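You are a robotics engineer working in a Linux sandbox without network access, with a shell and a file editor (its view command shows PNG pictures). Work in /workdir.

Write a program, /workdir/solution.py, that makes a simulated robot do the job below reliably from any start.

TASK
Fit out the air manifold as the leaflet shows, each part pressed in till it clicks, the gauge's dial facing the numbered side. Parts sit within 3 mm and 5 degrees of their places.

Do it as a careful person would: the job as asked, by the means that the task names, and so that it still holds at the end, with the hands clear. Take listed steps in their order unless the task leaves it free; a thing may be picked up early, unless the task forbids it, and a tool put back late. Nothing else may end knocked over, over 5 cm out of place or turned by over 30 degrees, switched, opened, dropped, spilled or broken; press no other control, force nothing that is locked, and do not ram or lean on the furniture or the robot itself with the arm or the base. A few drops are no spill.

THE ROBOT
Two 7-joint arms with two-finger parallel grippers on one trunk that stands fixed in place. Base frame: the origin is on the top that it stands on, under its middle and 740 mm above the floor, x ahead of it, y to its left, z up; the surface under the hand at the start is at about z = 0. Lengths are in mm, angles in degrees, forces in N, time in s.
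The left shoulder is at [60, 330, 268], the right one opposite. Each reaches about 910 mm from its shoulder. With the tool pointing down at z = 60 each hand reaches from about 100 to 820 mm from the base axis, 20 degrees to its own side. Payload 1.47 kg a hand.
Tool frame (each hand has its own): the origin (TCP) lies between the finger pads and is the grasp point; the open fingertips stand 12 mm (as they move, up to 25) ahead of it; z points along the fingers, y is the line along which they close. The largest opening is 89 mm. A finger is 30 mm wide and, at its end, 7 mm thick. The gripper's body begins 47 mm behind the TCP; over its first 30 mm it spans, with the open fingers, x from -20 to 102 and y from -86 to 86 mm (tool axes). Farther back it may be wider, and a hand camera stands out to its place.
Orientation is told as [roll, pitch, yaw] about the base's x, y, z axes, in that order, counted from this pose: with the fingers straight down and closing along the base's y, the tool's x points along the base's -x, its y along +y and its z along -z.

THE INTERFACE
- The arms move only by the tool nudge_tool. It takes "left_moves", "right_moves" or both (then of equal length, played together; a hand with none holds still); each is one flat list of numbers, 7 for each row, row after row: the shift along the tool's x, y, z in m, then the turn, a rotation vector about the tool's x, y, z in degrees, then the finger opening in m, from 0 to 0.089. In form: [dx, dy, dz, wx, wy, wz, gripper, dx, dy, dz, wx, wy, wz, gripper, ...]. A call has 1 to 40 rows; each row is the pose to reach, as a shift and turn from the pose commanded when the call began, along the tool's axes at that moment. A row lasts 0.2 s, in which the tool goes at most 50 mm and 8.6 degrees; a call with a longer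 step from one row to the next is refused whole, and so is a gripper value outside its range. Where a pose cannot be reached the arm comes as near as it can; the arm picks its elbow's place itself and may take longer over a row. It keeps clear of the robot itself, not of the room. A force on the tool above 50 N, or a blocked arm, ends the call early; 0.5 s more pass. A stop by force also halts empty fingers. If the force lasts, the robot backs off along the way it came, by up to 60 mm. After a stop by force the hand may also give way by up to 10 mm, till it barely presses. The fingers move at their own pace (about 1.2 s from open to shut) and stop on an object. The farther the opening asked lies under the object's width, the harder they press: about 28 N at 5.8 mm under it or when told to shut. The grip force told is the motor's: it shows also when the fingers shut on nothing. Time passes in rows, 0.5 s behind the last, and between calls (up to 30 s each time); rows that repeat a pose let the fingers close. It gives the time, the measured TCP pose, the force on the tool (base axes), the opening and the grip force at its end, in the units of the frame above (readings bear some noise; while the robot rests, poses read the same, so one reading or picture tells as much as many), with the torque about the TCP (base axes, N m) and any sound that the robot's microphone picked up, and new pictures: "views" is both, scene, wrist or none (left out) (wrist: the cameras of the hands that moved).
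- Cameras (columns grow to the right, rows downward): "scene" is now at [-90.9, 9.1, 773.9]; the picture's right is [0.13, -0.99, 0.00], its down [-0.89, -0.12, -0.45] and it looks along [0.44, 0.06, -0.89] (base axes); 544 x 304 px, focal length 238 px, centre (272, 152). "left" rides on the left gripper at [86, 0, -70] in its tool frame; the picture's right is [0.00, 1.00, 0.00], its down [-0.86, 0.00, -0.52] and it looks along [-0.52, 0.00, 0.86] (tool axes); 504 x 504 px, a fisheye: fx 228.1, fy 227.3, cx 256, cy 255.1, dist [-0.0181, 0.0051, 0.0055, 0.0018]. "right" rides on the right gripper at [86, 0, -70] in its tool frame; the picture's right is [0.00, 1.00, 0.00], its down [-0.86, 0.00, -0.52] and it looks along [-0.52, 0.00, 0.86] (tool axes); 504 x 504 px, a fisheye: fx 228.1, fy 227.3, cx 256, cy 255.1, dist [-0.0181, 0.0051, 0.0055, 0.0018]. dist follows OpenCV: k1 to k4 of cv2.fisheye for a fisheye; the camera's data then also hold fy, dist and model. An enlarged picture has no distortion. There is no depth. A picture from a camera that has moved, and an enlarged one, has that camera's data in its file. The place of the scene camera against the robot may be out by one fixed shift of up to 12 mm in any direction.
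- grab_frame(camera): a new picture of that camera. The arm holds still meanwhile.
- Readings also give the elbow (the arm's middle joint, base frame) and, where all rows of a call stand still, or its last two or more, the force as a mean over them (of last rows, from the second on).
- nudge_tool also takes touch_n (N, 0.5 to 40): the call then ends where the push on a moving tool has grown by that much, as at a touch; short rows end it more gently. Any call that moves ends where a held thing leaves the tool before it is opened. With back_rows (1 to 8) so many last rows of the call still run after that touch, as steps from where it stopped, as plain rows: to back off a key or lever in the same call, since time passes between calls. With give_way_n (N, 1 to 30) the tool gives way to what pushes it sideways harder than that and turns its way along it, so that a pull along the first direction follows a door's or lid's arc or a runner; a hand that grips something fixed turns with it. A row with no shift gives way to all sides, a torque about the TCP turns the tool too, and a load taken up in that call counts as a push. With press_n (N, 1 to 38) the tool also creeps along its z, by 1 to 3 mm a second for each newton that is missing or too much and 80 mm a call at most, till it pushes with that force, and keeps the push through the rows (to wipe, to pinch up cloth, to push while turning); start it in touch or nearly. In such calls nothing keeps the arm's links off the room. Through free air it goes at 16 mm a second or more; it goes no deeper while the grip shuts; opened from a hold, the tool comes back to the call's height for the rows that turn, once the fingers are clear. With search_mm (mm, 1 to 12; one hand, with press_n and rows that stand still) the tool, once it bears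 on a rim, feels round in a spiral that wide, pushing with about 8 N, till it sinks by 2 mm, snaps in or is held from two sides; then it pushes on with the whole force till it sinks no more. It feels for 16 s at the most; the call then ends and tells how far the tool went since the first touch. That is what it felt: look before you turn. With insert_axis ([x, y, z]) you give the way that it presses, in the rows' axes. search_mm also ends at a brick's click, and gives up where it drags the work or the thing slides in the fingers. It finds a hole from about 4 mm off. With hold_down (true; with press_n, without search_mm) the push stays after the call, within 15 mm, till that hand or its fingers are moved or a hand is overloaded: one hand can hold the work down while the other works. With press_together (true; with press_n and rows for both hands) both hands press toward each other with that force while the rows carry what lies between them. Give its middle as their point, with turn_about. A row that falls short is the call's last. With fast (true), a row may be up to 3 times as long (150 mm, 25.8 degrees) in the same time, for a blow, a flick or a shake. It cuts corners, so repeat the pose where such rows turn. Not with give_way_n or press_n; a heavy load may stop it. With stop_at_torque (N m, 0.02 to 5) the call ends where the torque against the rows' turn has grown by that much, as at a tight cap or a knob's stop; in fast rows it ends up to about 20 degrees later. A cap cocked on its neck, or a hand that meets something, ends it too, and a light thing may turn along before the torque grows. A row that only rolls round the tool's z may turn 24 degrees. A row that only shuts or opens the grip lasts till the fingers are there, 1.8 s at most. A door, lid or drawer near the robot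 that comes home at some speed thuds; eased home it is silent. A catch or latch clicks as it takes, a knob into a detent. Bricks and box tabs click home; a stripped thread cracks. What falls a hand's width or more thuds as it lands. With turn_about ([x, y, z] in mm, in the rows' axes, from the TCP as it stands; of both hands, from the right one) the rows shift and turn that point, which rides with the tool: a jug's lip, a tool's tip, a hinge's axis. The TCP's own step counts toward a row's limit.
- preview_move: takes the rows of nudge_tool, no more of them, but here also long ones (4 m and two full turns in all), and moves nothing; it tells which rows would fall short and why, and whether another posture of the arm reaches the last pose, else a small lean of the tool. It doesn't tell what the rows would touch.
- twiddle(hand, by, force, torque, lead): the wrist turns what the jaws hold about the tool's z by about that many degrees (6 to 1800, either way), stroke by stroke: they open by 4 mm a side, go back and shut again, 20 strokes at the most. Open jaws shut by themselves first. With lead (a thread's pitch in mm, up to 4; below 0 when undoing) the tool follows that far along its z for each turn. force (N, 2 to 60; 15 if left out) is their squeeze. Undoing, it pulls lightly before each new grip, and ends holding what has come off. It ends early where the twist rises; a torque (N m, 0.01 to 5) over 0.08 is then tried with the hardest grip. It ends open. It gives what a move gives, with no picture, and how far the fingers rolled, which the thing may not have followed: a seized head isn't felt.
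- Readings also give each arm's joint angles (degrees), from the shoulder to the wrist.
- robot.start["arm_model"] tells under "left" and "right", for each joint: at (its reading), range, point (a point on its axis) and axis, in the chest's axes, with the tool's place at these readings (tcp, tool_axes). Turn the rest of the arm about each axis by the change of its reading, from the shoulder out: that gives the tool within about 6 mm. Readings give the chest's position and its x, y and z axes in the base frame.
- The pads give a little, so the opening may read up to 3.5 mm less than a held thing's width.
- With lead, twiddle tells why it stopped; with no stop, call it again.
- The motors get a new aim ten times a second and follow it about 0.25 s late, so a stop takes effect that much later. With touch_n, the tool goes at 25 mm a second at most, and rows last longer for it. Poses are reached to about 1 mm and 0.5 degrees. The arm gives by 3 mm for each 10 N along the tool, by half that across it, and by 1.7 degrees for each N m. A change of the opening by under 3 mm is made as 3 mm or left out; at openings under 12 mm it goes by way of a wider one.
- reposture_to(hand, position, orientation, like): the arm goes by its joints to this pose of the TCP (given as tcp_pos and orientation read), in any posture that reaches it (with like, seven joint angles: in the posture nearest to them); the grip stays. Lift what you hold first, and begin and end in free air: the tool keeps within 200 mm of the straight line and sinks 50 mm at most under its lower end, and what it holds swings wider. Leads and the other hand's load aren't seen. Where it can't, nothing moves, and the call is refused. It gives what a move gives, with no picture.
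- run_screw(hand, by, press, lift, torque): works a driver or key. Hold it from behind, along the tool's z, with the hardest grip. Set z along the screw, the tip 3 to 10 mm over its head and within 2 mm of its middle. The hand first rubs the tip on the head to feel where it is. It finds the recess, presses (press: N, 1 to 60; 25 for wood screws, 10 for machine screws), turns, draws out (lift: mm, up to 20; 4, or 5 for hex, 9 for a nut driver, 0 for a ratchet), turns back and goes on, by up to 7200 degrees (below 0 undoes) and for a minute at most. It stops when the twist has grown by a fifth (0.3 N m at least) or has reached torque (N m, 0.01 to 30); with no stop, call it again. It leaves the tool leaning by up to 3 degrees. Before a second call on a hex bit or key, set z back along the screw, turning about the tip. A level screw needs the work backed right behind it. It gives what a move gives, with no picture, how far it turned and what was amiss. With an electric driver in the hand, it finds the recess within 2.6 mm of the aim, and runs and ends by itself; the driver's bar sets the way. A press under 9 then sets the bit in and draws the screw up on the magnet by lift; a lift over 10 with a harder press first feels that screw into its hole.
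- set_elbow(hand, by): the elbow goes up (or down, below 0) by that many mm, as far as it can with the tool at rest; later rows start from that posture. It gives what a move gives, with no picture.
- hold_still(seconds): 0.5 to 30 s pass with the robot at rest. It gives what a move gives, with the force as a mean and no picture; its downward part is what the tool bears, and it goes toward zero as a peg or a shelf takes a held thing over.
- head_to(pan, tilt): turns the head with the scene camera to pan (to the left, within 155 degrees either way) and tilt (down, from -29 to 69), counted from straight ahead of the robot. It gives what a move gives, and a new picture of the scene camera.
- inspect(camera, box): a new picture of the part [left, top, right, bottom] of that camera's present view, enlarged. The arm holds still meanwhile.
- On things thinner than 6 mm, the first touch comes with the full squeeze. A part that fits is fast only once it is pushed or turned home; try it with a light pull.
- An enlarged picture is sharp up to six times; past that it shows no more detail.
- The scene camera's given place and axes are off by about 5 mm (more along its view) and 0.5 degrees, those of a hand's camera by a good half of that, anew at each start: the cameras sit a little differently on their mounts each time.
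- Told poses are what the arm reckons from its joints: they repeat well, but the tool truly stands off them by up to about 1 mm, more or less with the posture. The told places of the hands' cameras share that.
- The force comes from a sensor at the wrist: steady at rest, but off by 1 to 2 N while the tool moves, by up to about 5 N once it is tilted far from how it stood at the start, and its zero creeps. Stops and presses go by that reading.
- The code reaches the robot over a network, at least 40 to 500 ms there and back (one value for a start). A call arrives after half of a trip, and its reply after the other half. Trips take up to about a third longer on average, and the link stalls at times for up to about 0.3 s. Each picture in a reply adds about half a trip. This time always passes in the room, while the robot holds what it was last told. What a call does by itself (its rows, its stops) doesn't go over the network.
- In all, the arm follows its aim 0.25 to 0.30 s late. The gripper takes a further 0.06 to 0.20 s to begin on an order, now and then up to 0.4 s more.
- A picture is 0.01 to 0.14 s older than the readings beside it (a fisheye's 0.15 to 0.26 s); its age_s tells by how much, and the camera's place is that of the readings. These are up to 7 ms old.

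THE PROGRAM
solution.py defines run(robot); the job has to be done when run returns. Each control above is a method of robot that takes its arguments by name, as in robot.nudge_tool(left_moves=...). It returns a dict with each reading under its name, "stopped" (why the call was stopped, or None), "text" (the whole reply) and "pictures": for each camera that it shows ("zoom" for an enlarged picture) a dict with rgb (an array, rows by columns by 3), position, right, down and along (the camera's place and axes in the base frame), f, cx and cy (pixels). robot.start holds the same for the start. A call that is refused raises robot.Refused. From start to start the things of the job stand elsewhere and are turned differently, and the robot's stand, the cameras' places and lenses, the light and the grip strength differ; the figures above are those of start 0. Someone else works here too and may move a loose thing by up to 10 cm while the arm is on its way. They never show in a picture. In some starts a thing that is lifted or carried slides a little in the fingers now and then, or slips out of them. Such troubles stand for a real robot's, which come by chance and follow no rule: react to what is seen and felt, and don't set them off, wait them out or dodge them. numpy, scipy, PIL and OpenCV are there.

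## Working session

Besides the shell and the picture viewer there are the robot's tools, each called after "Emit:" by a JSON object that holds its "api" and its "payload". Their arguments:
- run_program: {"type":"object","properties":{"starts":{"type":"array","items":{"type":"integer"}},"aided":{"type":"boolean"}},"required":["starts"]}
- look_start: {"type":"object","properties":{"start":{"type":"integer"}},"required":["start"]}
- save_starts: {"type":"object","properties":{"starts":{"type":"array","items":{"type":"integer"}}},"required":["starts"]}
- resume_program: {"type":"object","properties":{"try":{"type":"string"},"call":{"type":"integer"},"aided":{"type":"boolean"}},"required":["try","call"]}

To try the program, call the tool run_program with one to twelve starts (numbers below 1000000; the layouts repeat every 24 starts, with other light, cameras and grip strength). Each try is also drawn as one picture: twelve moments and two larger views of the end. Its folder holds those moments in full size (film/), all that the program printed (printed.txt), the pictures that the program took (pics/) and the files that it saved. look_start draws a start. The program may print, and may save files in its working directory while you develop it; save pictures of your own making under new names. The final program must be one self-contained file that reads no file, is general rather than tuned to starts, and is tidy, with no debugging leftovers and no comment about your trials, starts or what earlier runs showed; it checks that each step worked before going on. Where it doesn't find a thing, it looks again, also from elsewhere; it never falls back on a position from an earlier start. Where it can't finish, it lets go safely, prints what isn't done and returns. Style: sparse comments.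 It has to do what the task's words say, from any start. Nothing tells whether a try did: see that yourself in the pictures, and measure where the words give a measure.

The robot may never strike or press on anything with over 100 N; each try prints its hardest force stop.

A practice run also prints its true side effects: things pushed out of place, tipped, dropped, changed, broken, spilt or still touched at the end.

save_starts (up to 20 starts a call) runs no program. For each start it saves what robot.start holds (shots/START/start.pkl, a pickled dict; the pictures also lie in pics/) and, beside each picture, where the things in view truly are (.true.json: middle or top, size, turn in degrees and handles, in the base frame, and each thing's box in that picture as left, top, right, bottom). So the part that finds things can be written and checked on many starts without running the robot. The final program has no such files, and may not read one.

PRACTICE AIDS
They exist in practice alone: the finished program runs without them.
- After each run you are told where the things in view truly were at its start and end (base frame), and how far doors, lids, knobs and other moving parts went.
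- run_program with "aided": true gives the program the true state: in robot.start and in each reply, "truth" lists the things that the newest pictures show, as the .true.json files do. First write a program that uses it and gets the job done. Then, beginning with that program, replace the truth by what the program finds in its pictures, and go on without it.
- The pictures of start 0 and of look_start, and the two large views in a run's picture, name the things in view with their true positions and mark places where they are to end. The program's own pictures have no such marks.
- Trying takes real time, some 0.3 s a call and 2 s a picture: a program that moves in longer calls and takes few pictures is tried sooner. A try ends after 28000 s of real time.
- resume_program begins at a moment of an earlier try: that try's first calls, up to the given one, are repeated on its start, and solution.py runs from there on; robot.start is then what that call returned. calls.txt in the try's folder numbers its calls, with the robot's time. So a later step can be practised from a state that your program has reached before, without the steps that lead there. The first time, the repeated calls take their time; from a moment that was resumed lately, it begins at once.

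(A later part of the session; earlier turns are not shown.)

View /tmp/a.png

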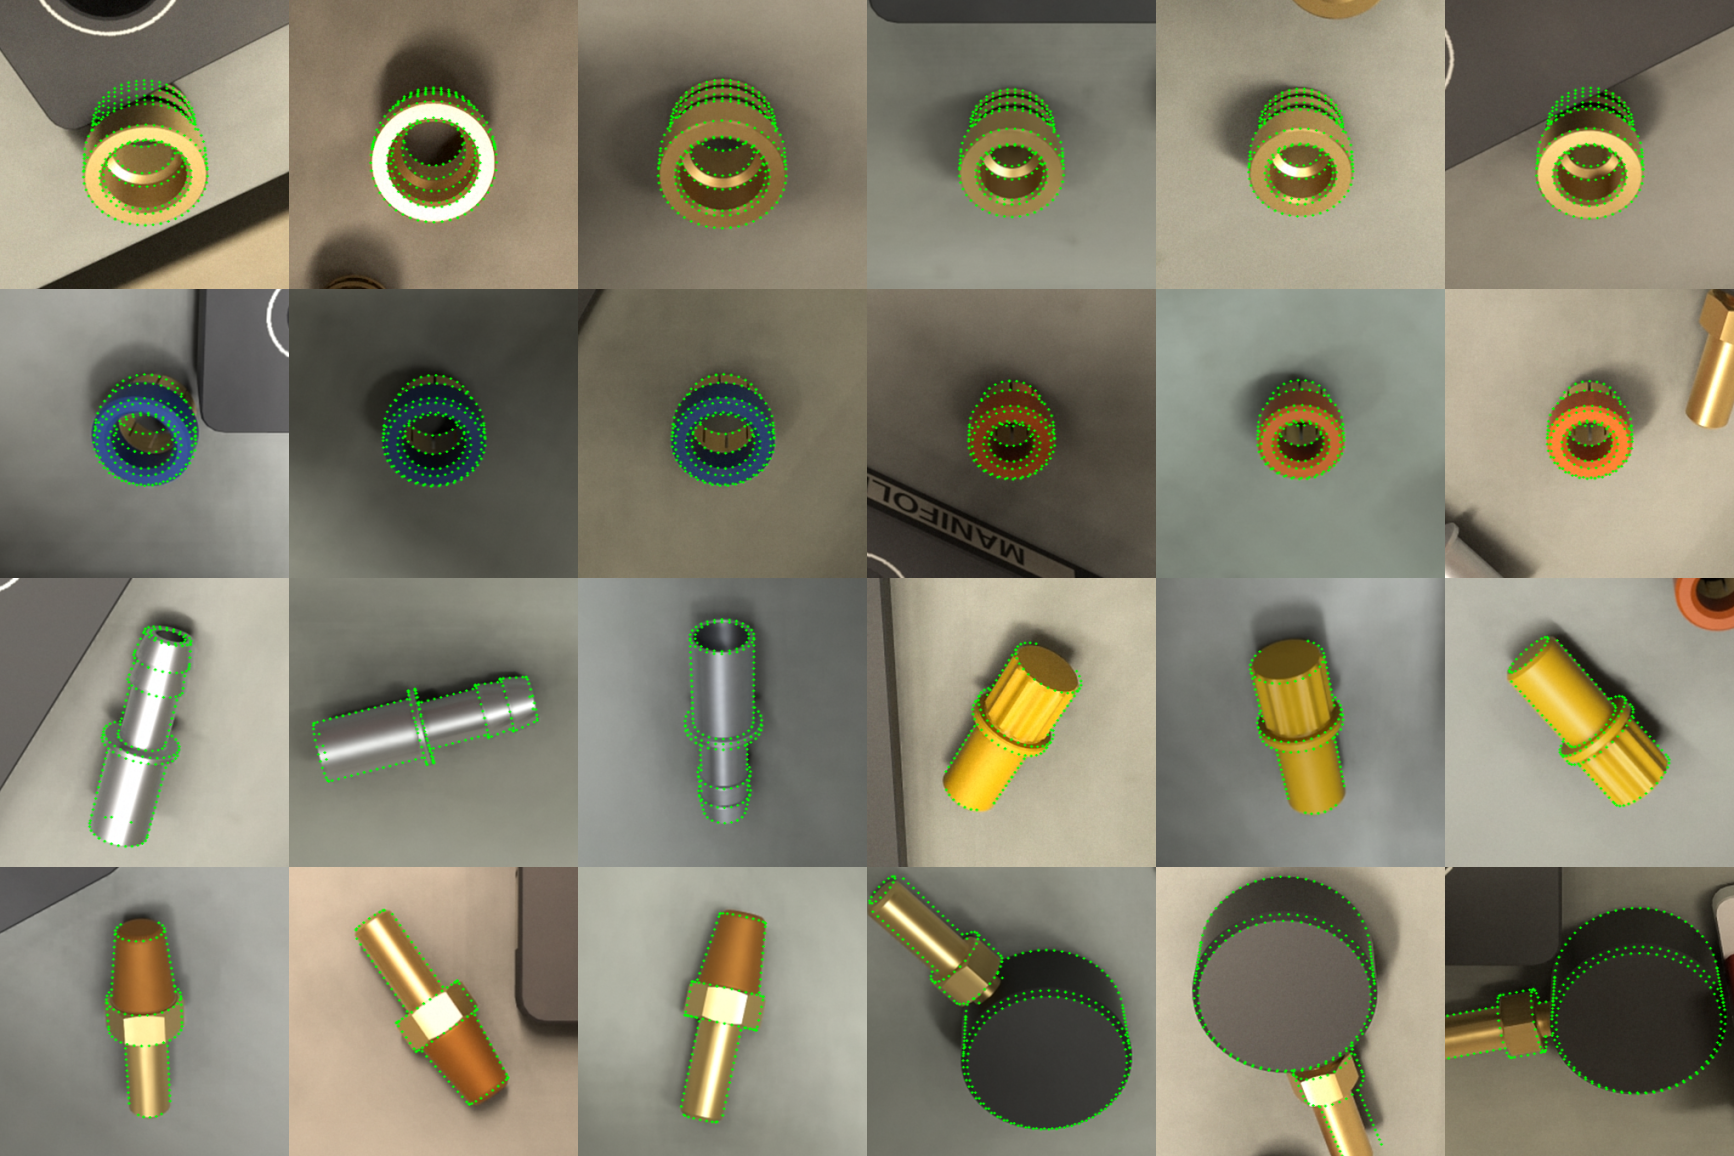

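```bash
cd /workdir && wc -l src/*.py dev/*.py && cat src/a_geom.py src/b_body.py
```

```text
  122 src/a_geom.py
  149 src/b_body.py
  126 src/c_shape.py
  191 src/d_view.py
  189 src/e_hand.py
  106 dev/base.py
   12 dev/lib.py
   29 dev/load.py
   27 dev/rec.py
   52 dev/survey1.py
   37 dev/tune.py
 1040 total
"""Fits out the air manifold as its leaflet shows: cartridges, collets, plugs, then the gauge."""
import heapq
from collections import namedtuple

import cv2
import numpy as np
from scipy.spatial import cKDTree
from scipy.spatial.transform import Rotation

HANDS = ("left", "right")
EX, EY, EZ = np.eye(3)
DOWN = np.diag([-1.0, 1.0, -1.0])


class Trouble(Exception):
    """A step did not work; the caller looks again or gives up."""


# ---------------------------------------------------------------- geometry

def unit(v):
    v = np.asarray(v, float)
    return v / (np.linalg.norm(v, axis=-1, keepdims=True) + 1e-12)


def norm(v):
    return np.linalg.norm(v, axis=-1)


def turn(vector):
    return Rotation.from_rotvec(np.asarray(vector, float), degrees=True).as_matrix()


def turn_vector(R):
    return Rotation.from_matrix(R).as_rotvec(degrees=True)


def angle(a, b):
    return np.degrees(np.arccos(np.clip(np.sum(unit(a) * unit(b), -1), -1, 1)))


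def pose(p=(0, 0, 0), R=np.eye(3)):
    T = np.eye(4)
    T[:3, :3], T[:3, 3] = R, p
    return T


def inverse(T):
    return pose(-T[:3, :3].T @ T[:3, 3], T[:3, :3].T)


def apply(T, points):
    return np.asarray(points, float) @ np.swapaxes(T[..., :3, :3], -1, -2) + (
        T[:3, 3] if T.ndim == 2 else T[..., None, :3, 3])


def shifted(T, offset):
    return pose(T[:3, 3] + offset, T[:3, :3])


def axes(z, x):
    z = unit(z)
    x = unit(x - z * np.dot(x, z))
    return np.column_stack([x, np.cross(z, x), z])


def heading(degrees):
    a = np.radians(degrees)
    return np.stack([np.cos(a), np.sin(a), np.zeros_like(a)], -1)


def yaw_of(v):
    return float(np.degrees(np.arctan2(v[1], v[0])))


def tool_down(yaw, tilt=0.0):
    return turn(EZ * yaw) @ DOWN @ turn(EY * tilt)


def other(hand):
    return HANDS[hand == "left"]


class Box:
    """A box whose edges along its own z are rounded, so that it also serves as a cylinder."""

    def __init__(self, T, half, radius=0.0, margin=0.0):
        self.T, self.half, self.radius, self.margin = T, np.array(half, float), radius, margin
        extent = np.abs(T[:3, :3]) @ self.half + margin
        self.low, self.high = T[:3, 3] - extent, T[:3, 3] + extent

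    def distance(self, points):
        d = np.abs((points - self.T[:3, 3]) @ self.T[:3, :3]) - self.half
        x, y = d[..., 0] + self.radius, d[..., 1] + self.radius
        side = np.hypot(np.maximum(x, 0), np.maximum(y, 0)) + np.minimum(np.maximum(x, y), 0) - self.radius
        z = d[..., 2]
        outside = np.hypot(np.maximum(side, 0), np.maximum(z, 0))
        return outside + np.minimum(np.maximum(side, z), 0) - self.margin


def slab(T, half_x, half_y, low, high, radius=0.0, margin=0.0):
    return Box(T @ pose((0, 0, (low + high) / 2)), (half_x, half_y, (high - low) / 2), radius, margin)


def rod(T, radius, low, high, margin=0.0):
    return slab(T, radius, radius, low, high, radius, margin)


def box_gap(spheres, boxes, far=30.0):
    """The least distance, up to `far`, from each set of spheres to the boxes."""
    flat = spheres.reshape(-1, 4)
    low, high = flat[:, :3] - flat[:, 3:] - far, flat[:, :3] + flat[:, 3:] + far
    lowest, highest = low.min(0), high.max(0)
    gap = np.full(len(flat), far)
    for box in boxes:
        if (box.high > lowest).all() and (box.low < highest).all():
            near = np.flatnonzero(low[:, 2] < box.high[2])
            near = near[(low[near, :2] < box.high[:2]).all(1) & (high[near] > box.low).all(1)]
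            gap[near] = np.minimum(gap[near], box.distance(flat[near, :3]) - flat[near, 3])
    return gap.reshape(spheres.shape[:-1]).min(-1)


# ---------------------------------------------------------------- the robot's body

def chain(radius, count, a, b, end_radius=None):
    return np.linspace((*a, radius), (*b, end_radius or radius), count)


def carried(T, spheres):
    return np.concatenate([apply(T, spheres[:, :3]), np.broadcast_to(spheres[:, 3:], (len(T), len(spheres), 1))], -1)


def sphere_gap(A, B):
    centres = (A[..., :3] ** 2).sum(-1)[..., None] + (B[..., :3] ** 2).sum(-1)[:, None] \
        - 2 * A[..., :3] @ B[..., :3].transpose(0, 2, 1)
    return (np.sqrt(np.maximum(centres, 0)) - A[..., 3:] - B[:, None, :, 3]).min((1, 2))


# Spheres (x, y, z, radius) on links 1 to 6 of the right arm, from its shoulder, all joints at zero.
LINKS = [
    np.vstack([chain(48, 2, (0, 0, -80), (0, 0, -40)), chain(50, 3, (0, -8, 0), (0, 50, 0))]),
    np.vstack([chain(50, 4, (0, 78, -5), (0, 78, 105)), chain(47, 2, (0, 40, 105), (0, 0, 105)),
               chain(43, 2, (0, 0, 145), (0, 0, 185))]),
    np.vstack([chain(44, 3, (0, 0, 220), (52, 0, 293)), chain(44, 2, (52, 32, 293), (52, -40, 293))]),
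    np.vstack([chain(45, 4, (52, -78, 293), (-25, -78, 405)), chain(45, 2, (-25, -40, 405), (-25, 0, 405)),
               chain(41, 1, (-25, 0, 450), (-25, 0, 450))]),
    np.vstack([chain(41, 2, (-25, 0, 485), (-25, 0, 520)), chain(34, 3, (-25, -35, 560), (-25, -50, 630))]),
    np.vstack([chain(40, 2, (-25, -42, 635), (-25, 18, 635)), chain(42, 2, (-63, 0, 635), (-101, 0, 630)),
               chain(40, 2, (-101, 0, 670), (-101, 0, 710))]),
]
# Spheres on the gripper's body and camera, in the tool frame.
PALM = np.vstack(
    [chain(r, 3, (0, r - 52, z), (0, 52 - r, z)) for r, z in ((29, -73), (33, -100), (37, -128))]
    + [chain(12, 4, (x, -38, -56), (x, 38, -56)) for x in (-14, 14)]
    + [chain(20, 2, (-42, 0, -88), (-42, 0, -102)), chain(9, 4, (42, 0, -110), (72, 0, -86)),
       [(86, 0, -74, 25)], chain(13, 2, (0, -42, -163), (0, 42, -163))])
CAMERA = pose((86, 0, -70), turn(EY * -31.15) @ turn(EZ * 90))
PAD = 15.0
TABLE = slab(pose(), 3000, 3000, -200, 0)
Plan = namedtuple("Plan", "cost way q")


def tip_depth(opening):
    """How far the fingertips stand ahead of the TCP: the linkage swings on a 55 mm arm."""
    return np.sqrt(55.0 ** 2 - (opening / 2 - 9) ** 2) - 30.2


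def finger_spheres(opening):
    y, z = opening / 2, tip_depth(opening)
    one = np.vstack(
        [chain(0.5, 7, (-13.5, y + dy, z - 0.5), (13.5, y + dy, z - 0.5)) for dy in (0.5, 6.5)]
        + [chain(3.5, 5, (-11.5, y + 3.5, z - dz), (11.5, y + 3.5, z - dz)) for dz in (5, 13, 23, 35)]
        + [chain(6, 3, (0, y + 6, z - 14), (0, y + 7, z - 36)),
           chain(14, 3, (0, y + 10, z - 50), (0, y + 29, z - 76))])
    return np.vstack([one, one * (1, -1, 1, 1)])


class Arm:
    """Kinematics of one arm, for many postures at once."""

    def __init__(self, model, chest):
        self.low, self.high = np.array(model["range"], float).T
        self._set_joints(apply(chest, model["point"]), unit(model["axis"]) @ chest[:3, :3].T)
        self.tool = chest @ pose(model["tcp"], axes(model["tool_axes"][2], np.array(model["tool_axes"][0])))
        frames = self.frames(-np.array([model["at"]], float))[0]
        self.tool = frames[6] @ self.tool
        self._set_joints(np.array([apply(F, p) for F, p in zip(frames, self.point)]),
                         np.einsum("jab,jb->ja", frames[:, :3, :3], self.axis))
        self.shoulder = self.point[1]
        self.links = [s * (1, self.axis[0, 2].round(), 1, 1) + (*self.shoulder, 0) for s in LINKS]
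        self._sample_postures()

    def _set_joints(self, point, axis):
        self.point, self.axis = point, axis
        self.skew = np.cross(np.eye(3), axis[:, None, :])

    def _sample_postures(self):
        Q = np.random.default_rng(0).uniform((-170, -95, -110, 15, -165, -70, 0), (170, 105, 110, 176, 165, 170, 0),
                                             (120000, 7))
        T = np.concatenate([self.frames(q)[:, 6] @ self.tool for q in np.split(Q, 40)])
        useful = (T[:, 0, 3] > -80) & (T[:, 2, 3] > -40) & (T[:, 2, 3] < 560)
        self.known, self.known_poses = Q[useful], T[useful]
        self.tree = cKDTree(self._key(self.known_poses))

    @staticmethod
    def _key(T):
        return np.hstack([T[:, :3, 3] - 120 * T[:, :3, 2], 130 * T[:, :3, 2]])

    def seeds(self, targets, count):
        """For each target the nearest sampled postures, their last joint turned to suit."""
        index = self.tree.query(self._key(targets), count)[1].reshape(len(targets), count)
        Q, R, x = self.known[index], self.known_poses[index, :3, :3], targets[:, None, :3, 0]
        roll = np.degrees(np.arctan2((x * R[..., 1]).sum(-1), (x * R[..., 0]).sum(-1)))
        Q[..., 6] = np.clip(roll * np.sign(self.axis[6] @ self.tool[:3, 2]), -160, 160)
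        return Q

    def frames(self, Q):
        a = np.radians(Q)[..., None, None]
        R = np.eye(3) + np.sin(a) * self.skew + (1 - np.cos(a)) * (self.skew @ self.skew)
        F = np.zeros((len(Q), 7, 4, 4))
        F[..., :3, :3], F[..., 3, 3] = R, 1
        F[..., :3, 3] = self.point - np.einsum("njab,jb->nja", R, self.point)
        for j in range(1, 7):
            F[:, j] = F[:, j - 1] @ F[:, j]
        return F

    def fk(self, q):
        return self.frames(np.array([q], float))[0, 6] @ self.tool

    def ik(self, targets, seeds, steps=40, spare=8.0):
        """Damped least squares from each seed; returns the postures and which of them arrived."""
        Q = np.array(seeds, float)
        targets = np.broadcast_to(targets, (len(Q), 4, 4))
        active = np.arange(len(Q))
        low, high = self.low + spare, self.high - spare
        for _ in range(steps):
            F = self.frames(Q[active])
            T, goal = F[:, 6] @ self.tool, targets[active]
            twist = Rotation.from_matrix(goal[:, :3, :3] @ T[:, :3, :3].transpose(0, 2, 1)).as_rotvec()
            error = np.hstack([goal[:, :3, 3] - T[:, :3, 3], 200 * twist])
            busy = norm(error) > 0.2
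            active, F, T, error = active[busy], F[busy], T[busy], error[busy]
            if not len(active):
                break
            axis = np.einsum("njab,jb->nja", F[..., :3, :3], self.axis)
            point = np.einsum("njab,jb->nja", F[..., :3, :3], self.point) + F[..., :3, 3]
            J = np.concatenate([np.cross(axis, T[:, None, :3, 3] - point), 200 * axis], -1)
            push = np.einsum("njk,nk->nj", J, error)
            J[((Q[active] <= low) & (push < 0)) | ((Q[active] >= high) & (push > 0))] = 0
            H = J.transpose(0, 2, 1) @ J + 100 * np.eye(6)
            step = np.degrees(J @ np.linalg.solve(H, error[..., None]))[..., 0]
            step *= np.minimum(1, 25 / (np.abs(step).max(1, keepdims=True) + 1e-9))
            Q[active] = np.clip(Q[active] + step, low, high)
        arrived = np.ones(len(Q), bool)
        arrived[active] = False
        return Q, arrived

    def link_spheres(self, F):
        return [carried(F[:, j], s) for j, s in enumerate(self.links)]


def trunk_boxes(arms):
    lean = pose((-10, 0, 110), turn(EY * -13.4))
    boxes = [rod(pose(), 51, 0, 90), slab(pose((-28, 0, 0)), 100, 36, 88, 112, 8), slab(lean, 27, 19, -10, 640),
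             slab(pose((-115, 0, 0)), 60, 55, 720, 820)]
    for arm in arms.values():
        foot = pose((*arm.shoulder[:2], 0))
        boxes += [rod(foot, 47, 0, 200), rod(foot, 64, 0, 12), slab(shifted(foot, -70 * EX), 30, 28, 0, 65)]
    return boxes
```

```bash
cd /workdir && cat src/c_shape.py src/d_view.py
```

```text
# ---------------------------------------------------------------- the shapes of things

ANY, BRASS, BLUE, ORANGE, YELLOW, BRONZE, RED, STEEL, BLACK, PAPER = range(10)


def circle(radius, height, spacing):
    around = heading(np.linspace(0, 360, int(2 * np.pi * radius / spacing) + 4, endpoint=False))
    return radius * around + height * EZ, np.cross(EZ, around)


class Turned:
    """A body of revolution. Each corner of its outline is (radius, height, paint up to the next corner),
    with a last 0 where the corner makes no visible edge."""

    def __init__(self, *outline, T=np.eye(4)):
        self.T = T
        self.corners = np.array([c[:2] for c in outline], float)
        self.sides = np.roll(self.corners, -1, 0) - self.corners
        self.normals = unit(self.sides[:, ::-1] * (1, -1))
        rims = [circle(*c[:2], 2.0) for c in outline if c[0] and len(c) == 3]
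        self.rims = [np.vstack(r) for r in zip(*rims)]
        spots = []
        for corner, side, normal, (_, _, paint, *_) in zip(self.corners, self.sides, self.normals, outline):
            count = int(round(norm(side) / 3.5))
            for share in (np.arange(count) + 0.5) / max(count, 1) if paint else ():
                points, along = circle(*corner + share * side, 3.5)
                spots.append(np.c_[points, normal[0] * np.cross(along, EZ) + normal[1] * EZ, [paint] * len(points)])
        self.spots = np.vstack(spots)
        tenths = np.round(self.corners * 10 + (0, 20)).astype(np.int32)
        section = cv2.fillPoly(np.zeros(tenths.max(0)[::-1] + 20, "u1"), [tenths], 1)
        self.solid = cv2.erode(section, np.ones((3, 3))) > 0

    def contains(self, points):
        row = np.clip(points[..., 2] * 10 + 20.5, 0, self.solid.shape[0] - 1).astype(int)
        return self.solid[row, np.minimum(norm(points[..., :2]) * 10 + 0.5, self.solid.shape[1] - 1).astype(int)]

    def edges(self, eye):
        points, along = [self.rims[0]], [self.rims[1]]
        for (r, h), side, (out, up) in zip(self.corners, self.sides, self.normals):
            facing = (r - up / max(out, 1e-6) * (eye[2] - h)) / (norm(eye[:2]) + 1e-6)
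            if out > 0.5 and abs(facing) < 1 and side[1] > 2:
                share = (np.arange(side[1] // 1.5) + 0.5)[:, None] / (side[1] // 1.5)
                for radial in heading(yaw_of(eye) + np.degrees(np.arccos(facing)) * np.array([1, -1])):
                    line = side[0] * radial + side[1] * EZ
                    points.append(r * radial + h * EZ + share * line)
                    along.append(np.tile(unit(line), (len(share), 1)))
        return np.vstack(points), np.vstack(along)


class Plate:
    """A box seen from above: the outline of its top face, and holes (x, y, radius) in it."""

    def __init__(self, half_x, half_y, height, paint, holes=(), spacing=4.0, T=np.eye(4)):
        self.T, self.box = T, slab(pose(), half_x, half_y, 0, height)
        rims = [(points + (x, y, 0), along) for x, y, r in holes for points, along in [circle(r, height, spacing / 2)]]
        for along, across, length, offset in ((EX, EY, half_x, half_y), (EY, EX, half_y, half_x)):
            line = np.linspace(5 - length, length - 5, int(2 * length / spacing))[:, None] * along + height * EZ
            rims += [(line + s * offset * across, np.tile(along, (len(line), 1))) for s in (1, -1)]
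        self.rims = [np.vstack(r) for r in zip(*rims)]
        grid = np.stack(np.meshgrid(*(np.linspace(4 - h, h - 4, int(h / spacing) + 2) for h in (half_x, half_y))), -1)
        grid = grid.reshape(-1, 2)
        for x, y, r in holes:
            grid = grid[norm(grid - (x, y)) > r + 2]
        self.spots = np.c_[grid, np.tile((height, 0, 0, 1, paint), (len(grid), 1))]

    def contains(self, points):
        return (np.abs(points - self.box.T[:3, 3]) < self.box.half - 0.2).all(-1)

    def edges(self, eye):
        return self.rims


Features = namedtuple("Features", "edges along spots paints")


def features(bodies, T, eye):
    """The edge points and the painted spots of the bodies that face the eye unhidden, in the base frame."""
    frames = [T @ body.T for body in bodies]
    edges, along, spots, paints = [], [], [], []
    for body, F in zip(bodies, frames):
        own_eye = apply(inverse(F), eye)
        points, tangents = body.edges(own_eye)
        facing = body.spots[(unit(own_eye - body.spots[:, :3]) * body.spots[:, 3:6]).sum(1) > 0.35]
        edges.append(apply(F, points))
        along.append(tangents @ F[:3, :3].T)
        spots.append(apply(F, facing[:, :3]))
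        paints.append(facing[:, 6].astype(int))
    edges, along, spots, paints = map(np.concatenate, (edges, along, spots, paints))
    points = np.vstack([edges, spots])
    rays = points[:, None] + unit(eye - points)[:, None] * np.geomspace(0.6, 45, 16)[:, None]
    seen = ~np.any([body.contains(apply(inverse(F), rays)).any(1) for body, F in zip(bodies, frames)], 0)
    edge_seen, spot_seen = seen[:len(edges)], seen[len(edges):]
    return Features(edges[edge_seen], along[edge_seen], spots[spot_seen], paints[spot_seen])


def cartridge(r):
    return [Turned((r - 2.6, 0, ANY, 0), (r - 1.7, 0.9, BRASS), (r - 1.7, 2.6, ANY), (r - 1.7, 4.6, BRASS),
                   (r - 1.7, 7.6, ANY), (r - 1.7, 9.6, BRASS), (r - 1.7, 14, BRASS, 0), (r, 14, BRASS),
                   (r, 22.6, ANY), (r - 0.4, 23, BRASS, 0), (r - 3.7, 23, ANY), (r - 4.5, 22.2, BRASS),
                   (r - 4.5, 13.5, ANY), (r - 6.8, 11.2, BRASS), (r - 6.8, 0, ANY))]


def collet(r, paint):
    return [Turned((r - 2.7, 0, ANY, 0), (r - 2.2, 0.5, BRASS), (r - 2.2, 9, ANY, 0), (r, 9, paint),
                   (r, 16.2, ANY), (r - 0.8, 17, paint), (r - 3.3, 17, ANY), (r - 4.5, 15.8, paint),
                   (r - 4.5, 9, BRASS), (r - 4.5, 0, ANY))]


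HOSE_TAIL = [Turned((6.0, 0, ANY), (7.1, 0, STEEL), (7.1, 23.4, ANY), (9, 23.4, ANY), (9, 25, ANY), (5.6, 25, STEEL),
                    (5.6, 39, ANY, 0), (6.4, 39, STEEL), (5.6, 45, ANY, 0), (6.4, 45, STEEL), (5.3, 51, ANY),
                    (4, 51, ANY), (4, 24, ANY, 0), (6, 22, ANY, 0))]
STOPPER = [Turned((0, 0, YELLOW), (5.9, 0, ANY), (7.1, 1.2, YELLOW, 0), (7.1, 23, YELLOW), (10, 23, YELLOW),
                  (10, 26, ANY), (8.5, 26, YELLOW, 0), (8.5, 41.5, ANY), (8, 42, YELLOW, 0), (0, 42, ANY))]
SILENCER = [Turned((0, 0, BRASS), (4, 0, ANY), (5, 1, BRASS, 0), (5, 23, BRASS, 0), (8.6, 23, BRASS), (8.6, 31, ANY),
                   (7.5, 31, BRONZE, 0), (5.5, 48, ANY), (4.5, 49, BRONZE, 0), (0, 49, ANY))]
# The gauge's dial faces along its y.
GAUGE = [Turned((0, 0, BRASS), (4, 0, ANY), (5, 1, BRASS, 0), (5, 23, BRASS, 0), (7.5, 23, BRASS), (7.5, 31, ANY),
                (4, 31, BRASS, 0), (4, 36, ANY, 0), (0, 36, ANY)),
         Turned((0, 0, BLACK), (18.5, 0, ANY), (19.5, 1, BLACK), (19.5, 20, ANY), (17.5, 20, PAPER), (0, 20, ANY),
                T=pose((0, -10, 54.5), turn(EX * -90)))]

# The block's x runs from port 1 to port 5; its numbered side faces along -y.
PORTS, BLOCK_TOP = np.arange(-80.0, 81, 40), 38.0
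BLOCK = [Plate(101.5, 21.8, BLOCK_TOP, RED, [(x, 0, r) for x, r in zip(PORTS, (13.5, 13.5, 11.4, 13.5, 11.4))])]


# ---------------------------------------------------------------- pictures

# Hue and its spread, and the least saturation, of each coloured paint against the bare table.
HUES = {BRASS: (70, 12, 0.2), BLUE: (-116, 14, 0.2), ORANGE: (37, 11, 0.35), YELLOW: (80, 7, 0.6),
        BRONZE: (57, 7, 0.5), RED: (9, 10, 0.4)}


def ramp(x, low, high):
    return np.clip((x - low) / (high - low), 0, 1)


def blur(image, sigma):
    return cv2.GaussianBlur(image, (0, 0), sigma)


def sample(image, pixels):
    maps = pixels.astype(np.float32)
    return cv2.remap(image, maps[..., 0], maps[..., 1], cv2.INTER_LINEAR, borderMode=cv2.BORDER_CONSTANT)


class View:
    """An undistorted picture with its camera. `usable` is zero where the robot hides the room."""

    def __init__(self, picture, correction=np.eye(4), tint=None):
        self.T = correction @ pose(picture["position"], np.column_stack([picture[k] for k in ("right", "down", "along")]))
        self.eye, self.f = self.T[:3, 3], picture["f"]
        self.centre = np.array([picture["cx"], picture["cy"]]) - 0.5
        self.rgb = picture["rgb"]
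        self.shade = blur(np.log(self.rgb.astype(np.float32) + 12), 0.7)
        self.chroma = -np.diff(self.shade, axis=2)
        self.usable = np.pad(np.ones(np.subtract(self.rgb.shape[:2], 6), np.float32), 3)
        self.tint = self._commonest_tint() if tint is None else tint
        self._maps = {}

    def _commonest_tint(self):
        chroma = blur(self.chroma, 2)[::4, ::4][self.rgb[::4, ::4, 1] > 60]
        tint = np.median(chroma, 0)
        for width in (0.1, 0.05, 0.03, 0.02, 0.02):
            tint = np.average(chroma, 0, np.exp(-(norm(chroma - tint) / width) ** 2) + 1e-9)
        return tint.astype(np.float32)

    def project(self, points):
        p = (points - self.eye) @ self.T[:3, :3]
        return self.centre + self.f * p[..., :2] / np.maximum(p[..., 2:], 1.0)

    def on_level(self, pixels, height):
        rays = np.concatenate([(pixels - self.centre) / self.f, np.ones_like(pixels[..., :1])], -1) @ self.T[:3, :3].T
        return self.eye + rays * (height - self.eye[2]) / np.minimum(rays[..., 2:], -1e-3)

    def grain(self, point):
        """The size of a pixel at that point, in mm."""
        return np.dot(point - self.eye, self.T[:3, 2]) / self.f

    def sees(self, points):
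        return sample(self.usable, self.project(points).reshape(1, -1, 2))[0] > 0.5

    def outline(self, points):
        """A mask of the convex hull of the points."""
        hull = cv2.convexHull(np.clip(self.project(points), -3000, 3000).round().astype(np.int32))
        return cv2.fillConvexPoly(np.zeros(self.usable.shape, "u1"), hull, 1) > 0

    def hide(self, spheres):
        ring = heading(np.arange(0, 360, 30))
        for *middle, radius in spheres:
            if np.dot(middle - self.eye, self.T[:3, 2]) > radius and norm(middle - self.eye) > 1.2 * radius:
                facing = axes(middle - self.eye, self.T[:3, 0] + 0.1 * self.T[:3, 1])
                self.usable[self.outline(middle + radius * ring @ facing.T)] = 0

    def maps(self, shrink):
        """Reduced maps: the sharp edges by direction, and how well each paint fits."""
        if shrink not in self._maps:
            def reduced(image):
                return cv2.resize(image, None, fx=1 / shrink, fy=1 / shrink, interpolation=cv2.INTER_AREA)

            sharp = self.shade - 0.8 * blur(self.shade, 2.5)
            gx, gy = cv2.Sobel(sharp, -1, 1, 0) / 8, cv2.Sobel(sharp, -1, 0, 1) / 8
            edges = blur(np.dstack([(gx * gx - gy * gy).sum(2), 2 * (gx * gy).sum(2)]), 1.0)
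            edges = reduced(blur(edges / (norm(edges)[..., None] + 0.0008), 0.3 * shrink))
            edges *= 1.3 / (norm(edges)[..., None] + 0.3)
            u, v = np.moveaxis(reduced(self.chroma) - self.tint, -1, 0)
            hue, saturation = np.degrees(np.arctan2(v, u)), np.hypot(u, v)
            light = reduced(self.shade[..., 1])
            light = light - np.median(light)
            paints = {paint: np.exp(-((hue - mean) / spread) ** 4) * ramp(saturation, 0.6 * least, least)
                      for paint, (mean, spread, least) in HUES.items()}
            glare = ramp(reduced(self.rgb[..., :2].max(2).astype(np.float32)), 235, 250) * (u < 0.2)
            paints[BRASS] = np.maximum(paints[BRASS] * ramp(saturation, 1.0, 0.7), 0.8 * glare)
            grey = ramp(saturation, 0.25, 0.12)
            paints[STEEL] = grey * (0.5 + 0.5 * ramp(v, 0, -0.03)) * ramp(light, -1.0, -0.6)
            paints[BLACK], paints[PAPER] = grey * ramp(light, 0, -0.3), grey * ramp(light, -0.3, 0)
            usable = reduced(self.usable)
            self._maps[shrink] = (np.dstack([edges * usable[..., None], usable]),
                                  {paint: (fit * usable).astype(np.float32) for paint, fit in paints.items()})
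        return self._maps[shrink]

    def normals(self, points, along):
        return unit(self.project(points + 0.05 * along) - self.project(points))[:, ::-1] * (1, -1)

    def scores(self, bodies, T, offsets, step, count=90):
        """How well the shape fits at each offset from the pose, for offsets that lie `step` mm apart."""
        shrink = max(1, int(round(0.7 * step / self.grain(T[:3, 3] + offsets.mean(0)))))
        edge_map, paint_maps = self.maps(shrink)
        edges, along, spots, paints = features(bodies, T, self.eye - offsets.mean(0))
        moved = (offsets @ self.T[:3, :3]).astype(np.float32)

        def read(image, points):
            p = ((points - self.eye) @ self.T[:3, :3]).astype(np.float32)[:, None] + moved
            scale = np.float32(self.f / shrink) / np.maximum(p[..., 2], 1)
            x, y = (p[..., k] * scale + np.float32((self.centre[k] + 0.5) / shrink - 0.5) for k in (0, 1))
            return cv2.remap(image, x, y, cv2.INTER_LINEAR, borderMode=cv2.BORDER_CONSTANT)

        few = np.linspace(0, len(edges) - 1, min(count, len(edges))).astype(int)
        nx, ny = self.normals(edges[few] + offsets.mean(0), along[few]).T.astype(np.float32)
        found = read(edge_map, edges[few])
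        seen = np.maximum(found[..., 2].mean(0), 0.6)
        edge = ((nx * nx - ny * ny) @ found[..., 0] + (2 * nx * ny) @ found[..., 1]) / len(few) / seen
        colour = 1.0
        for paint in set(paints):
            points = spots[paints == paint]
            fit = read(paint_maps[paint], points[::len(points) // 20 + 1]).mean(0) / seen
            colour = colour * (0.05 + 0.95 * np.minimum(fit, 1)) ** (len(points) / len(spots))
        return edge * colour

    def nearest_edges(self, points, along, reach):
        """Looks across each expected edge for a step in the picture: its pixel, the way across, and a weight."""
        pixels, across = self.project(points), self.normals(points, along)
        offsets = np.linspace(-1, 1, 41) * (2 * reach + 2)
        lines = pixels[:, None] + across[:, None] * offsets[:, None]
        forward, aside = 0.7 * across[:, None], across[:, None, ::-1] * (1, -1)
        step = norm(np.mean([sample(self.shade, lines + s * aside + forward)
                             - sample(self.shade, lines + s * aside - forward) for s in (-1.5, 0, 1.5)], 0))
        before, here, after = step[:, :-2], step[:, 1:-1], step[:, 2:]
        merit = ((here > before) & (here >= after)) * here ** 2 / (here ** 2 + 0.008)
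        merit = merit * np.exp(-0.5 * (offsets[1:-1] / reach) ** 2)
        best = (np.arange(len(points)), merit.argmax(1))
        between = 0.5 * (before - after)[best] / np.minimum(before + after - 2 * here, -1e-6)[best]
        found = offsets[1:-1][best[1]] + np.clip(between, -1, 1) * (offsets[1] - offsets[0])
        return pixels + across * found[:, None], across, merit[best]


def nudged(T, change, centre):
    """Shifts a pose by change[:3] and turns it by change[3:] about the centre."""
    R = turn(change[3:])
    return pose(centre + change[:3] + R @ (T[:3, 3] - centre), R @ T[:3, :3])


def refine(views, bodies, T, freedom, reach=1.2, centre=EZ * 15):
    """Pulls a shape's edges onto the pictures' edges. `freedom` has a row for each way that it may move:
    a shift and turn that would be no surprise. Returns the pose and the share of its edges that were found."""
    start, centre, amounts = T, apply(T, centre), np.zeros(len(freedom))
    for window in np.geomspace(reach, 0.15, 8):
        matches = []
        for view in views:
            edges, along, _, _ = features(bodies, T, view.eye)
            seen = view.sees(edges)
            if seen.sum() > max(8, 0.15 * len(seen)):
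                width = max(window / view.grain(centre), 0.8)
                pixels, across, merit = view.nearest_edges(edges[seen], along[seen], width)
                matches.append((view, apply(inverse(T), edges[seen]), pixels, across * (merit / width)[:, None], merit))
        if not matches:
            return T, 0.0

        def misses(a):
            P = nudged(start, a @ freedom, centre)
            return np.concatenate([((v.project(apply(P, p)) - u) * n).sum(1) for v, p, u, n, _ in matches])

        base = misses(amounts)
        J = np.column_stack([(misses(amounts + 0.01 * e) - base) / 0.01 for e in np.eye(len(amounts))])
        amounts = amounts - np.linalg.solve(J.T @ J + np.eye(len(amounts)), J.T @ base + amounts)
        T = nudged(start, amounts @ freedom, centre)
    return T, float(np.concatenate([m[-1] for m in matches]).mean())


def grid(half_x, half_y, step):
    x, y = (np.arange(-(h // step), h // step + 1) * step for h in (half_x, half_y))
    return np.stack(np.meshgrid(x, y, [0.0]), -1).reshape(-1, 3)


def search(view, bodies, poses, offsets, step, count=1):
    """The best few placings of a shape, as (score, pose), that lie apart from each other."""
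    scores = np.array([np.concatenate([view.scores(bodies, T, some, step) for some in
                                       np.array_split(offsets, len(offsets) // 20000 + 1)]) for T in poses])
    best = []
    for _ in range(count):
        i, k = np.unravel_index(scores.argmax(), scores.shape)
        best.append((float(scores[i, k]), shifted(poses[i], offsets[k])))
        alike = [np.trace(T[:3, :3].T @ poses[i][:3, :3]) > 2.9 for T in poses]
        scores[np.ix_(alike, norm(offsets - offsets[k]) < 1.6 * step)] = -1
    return best
```

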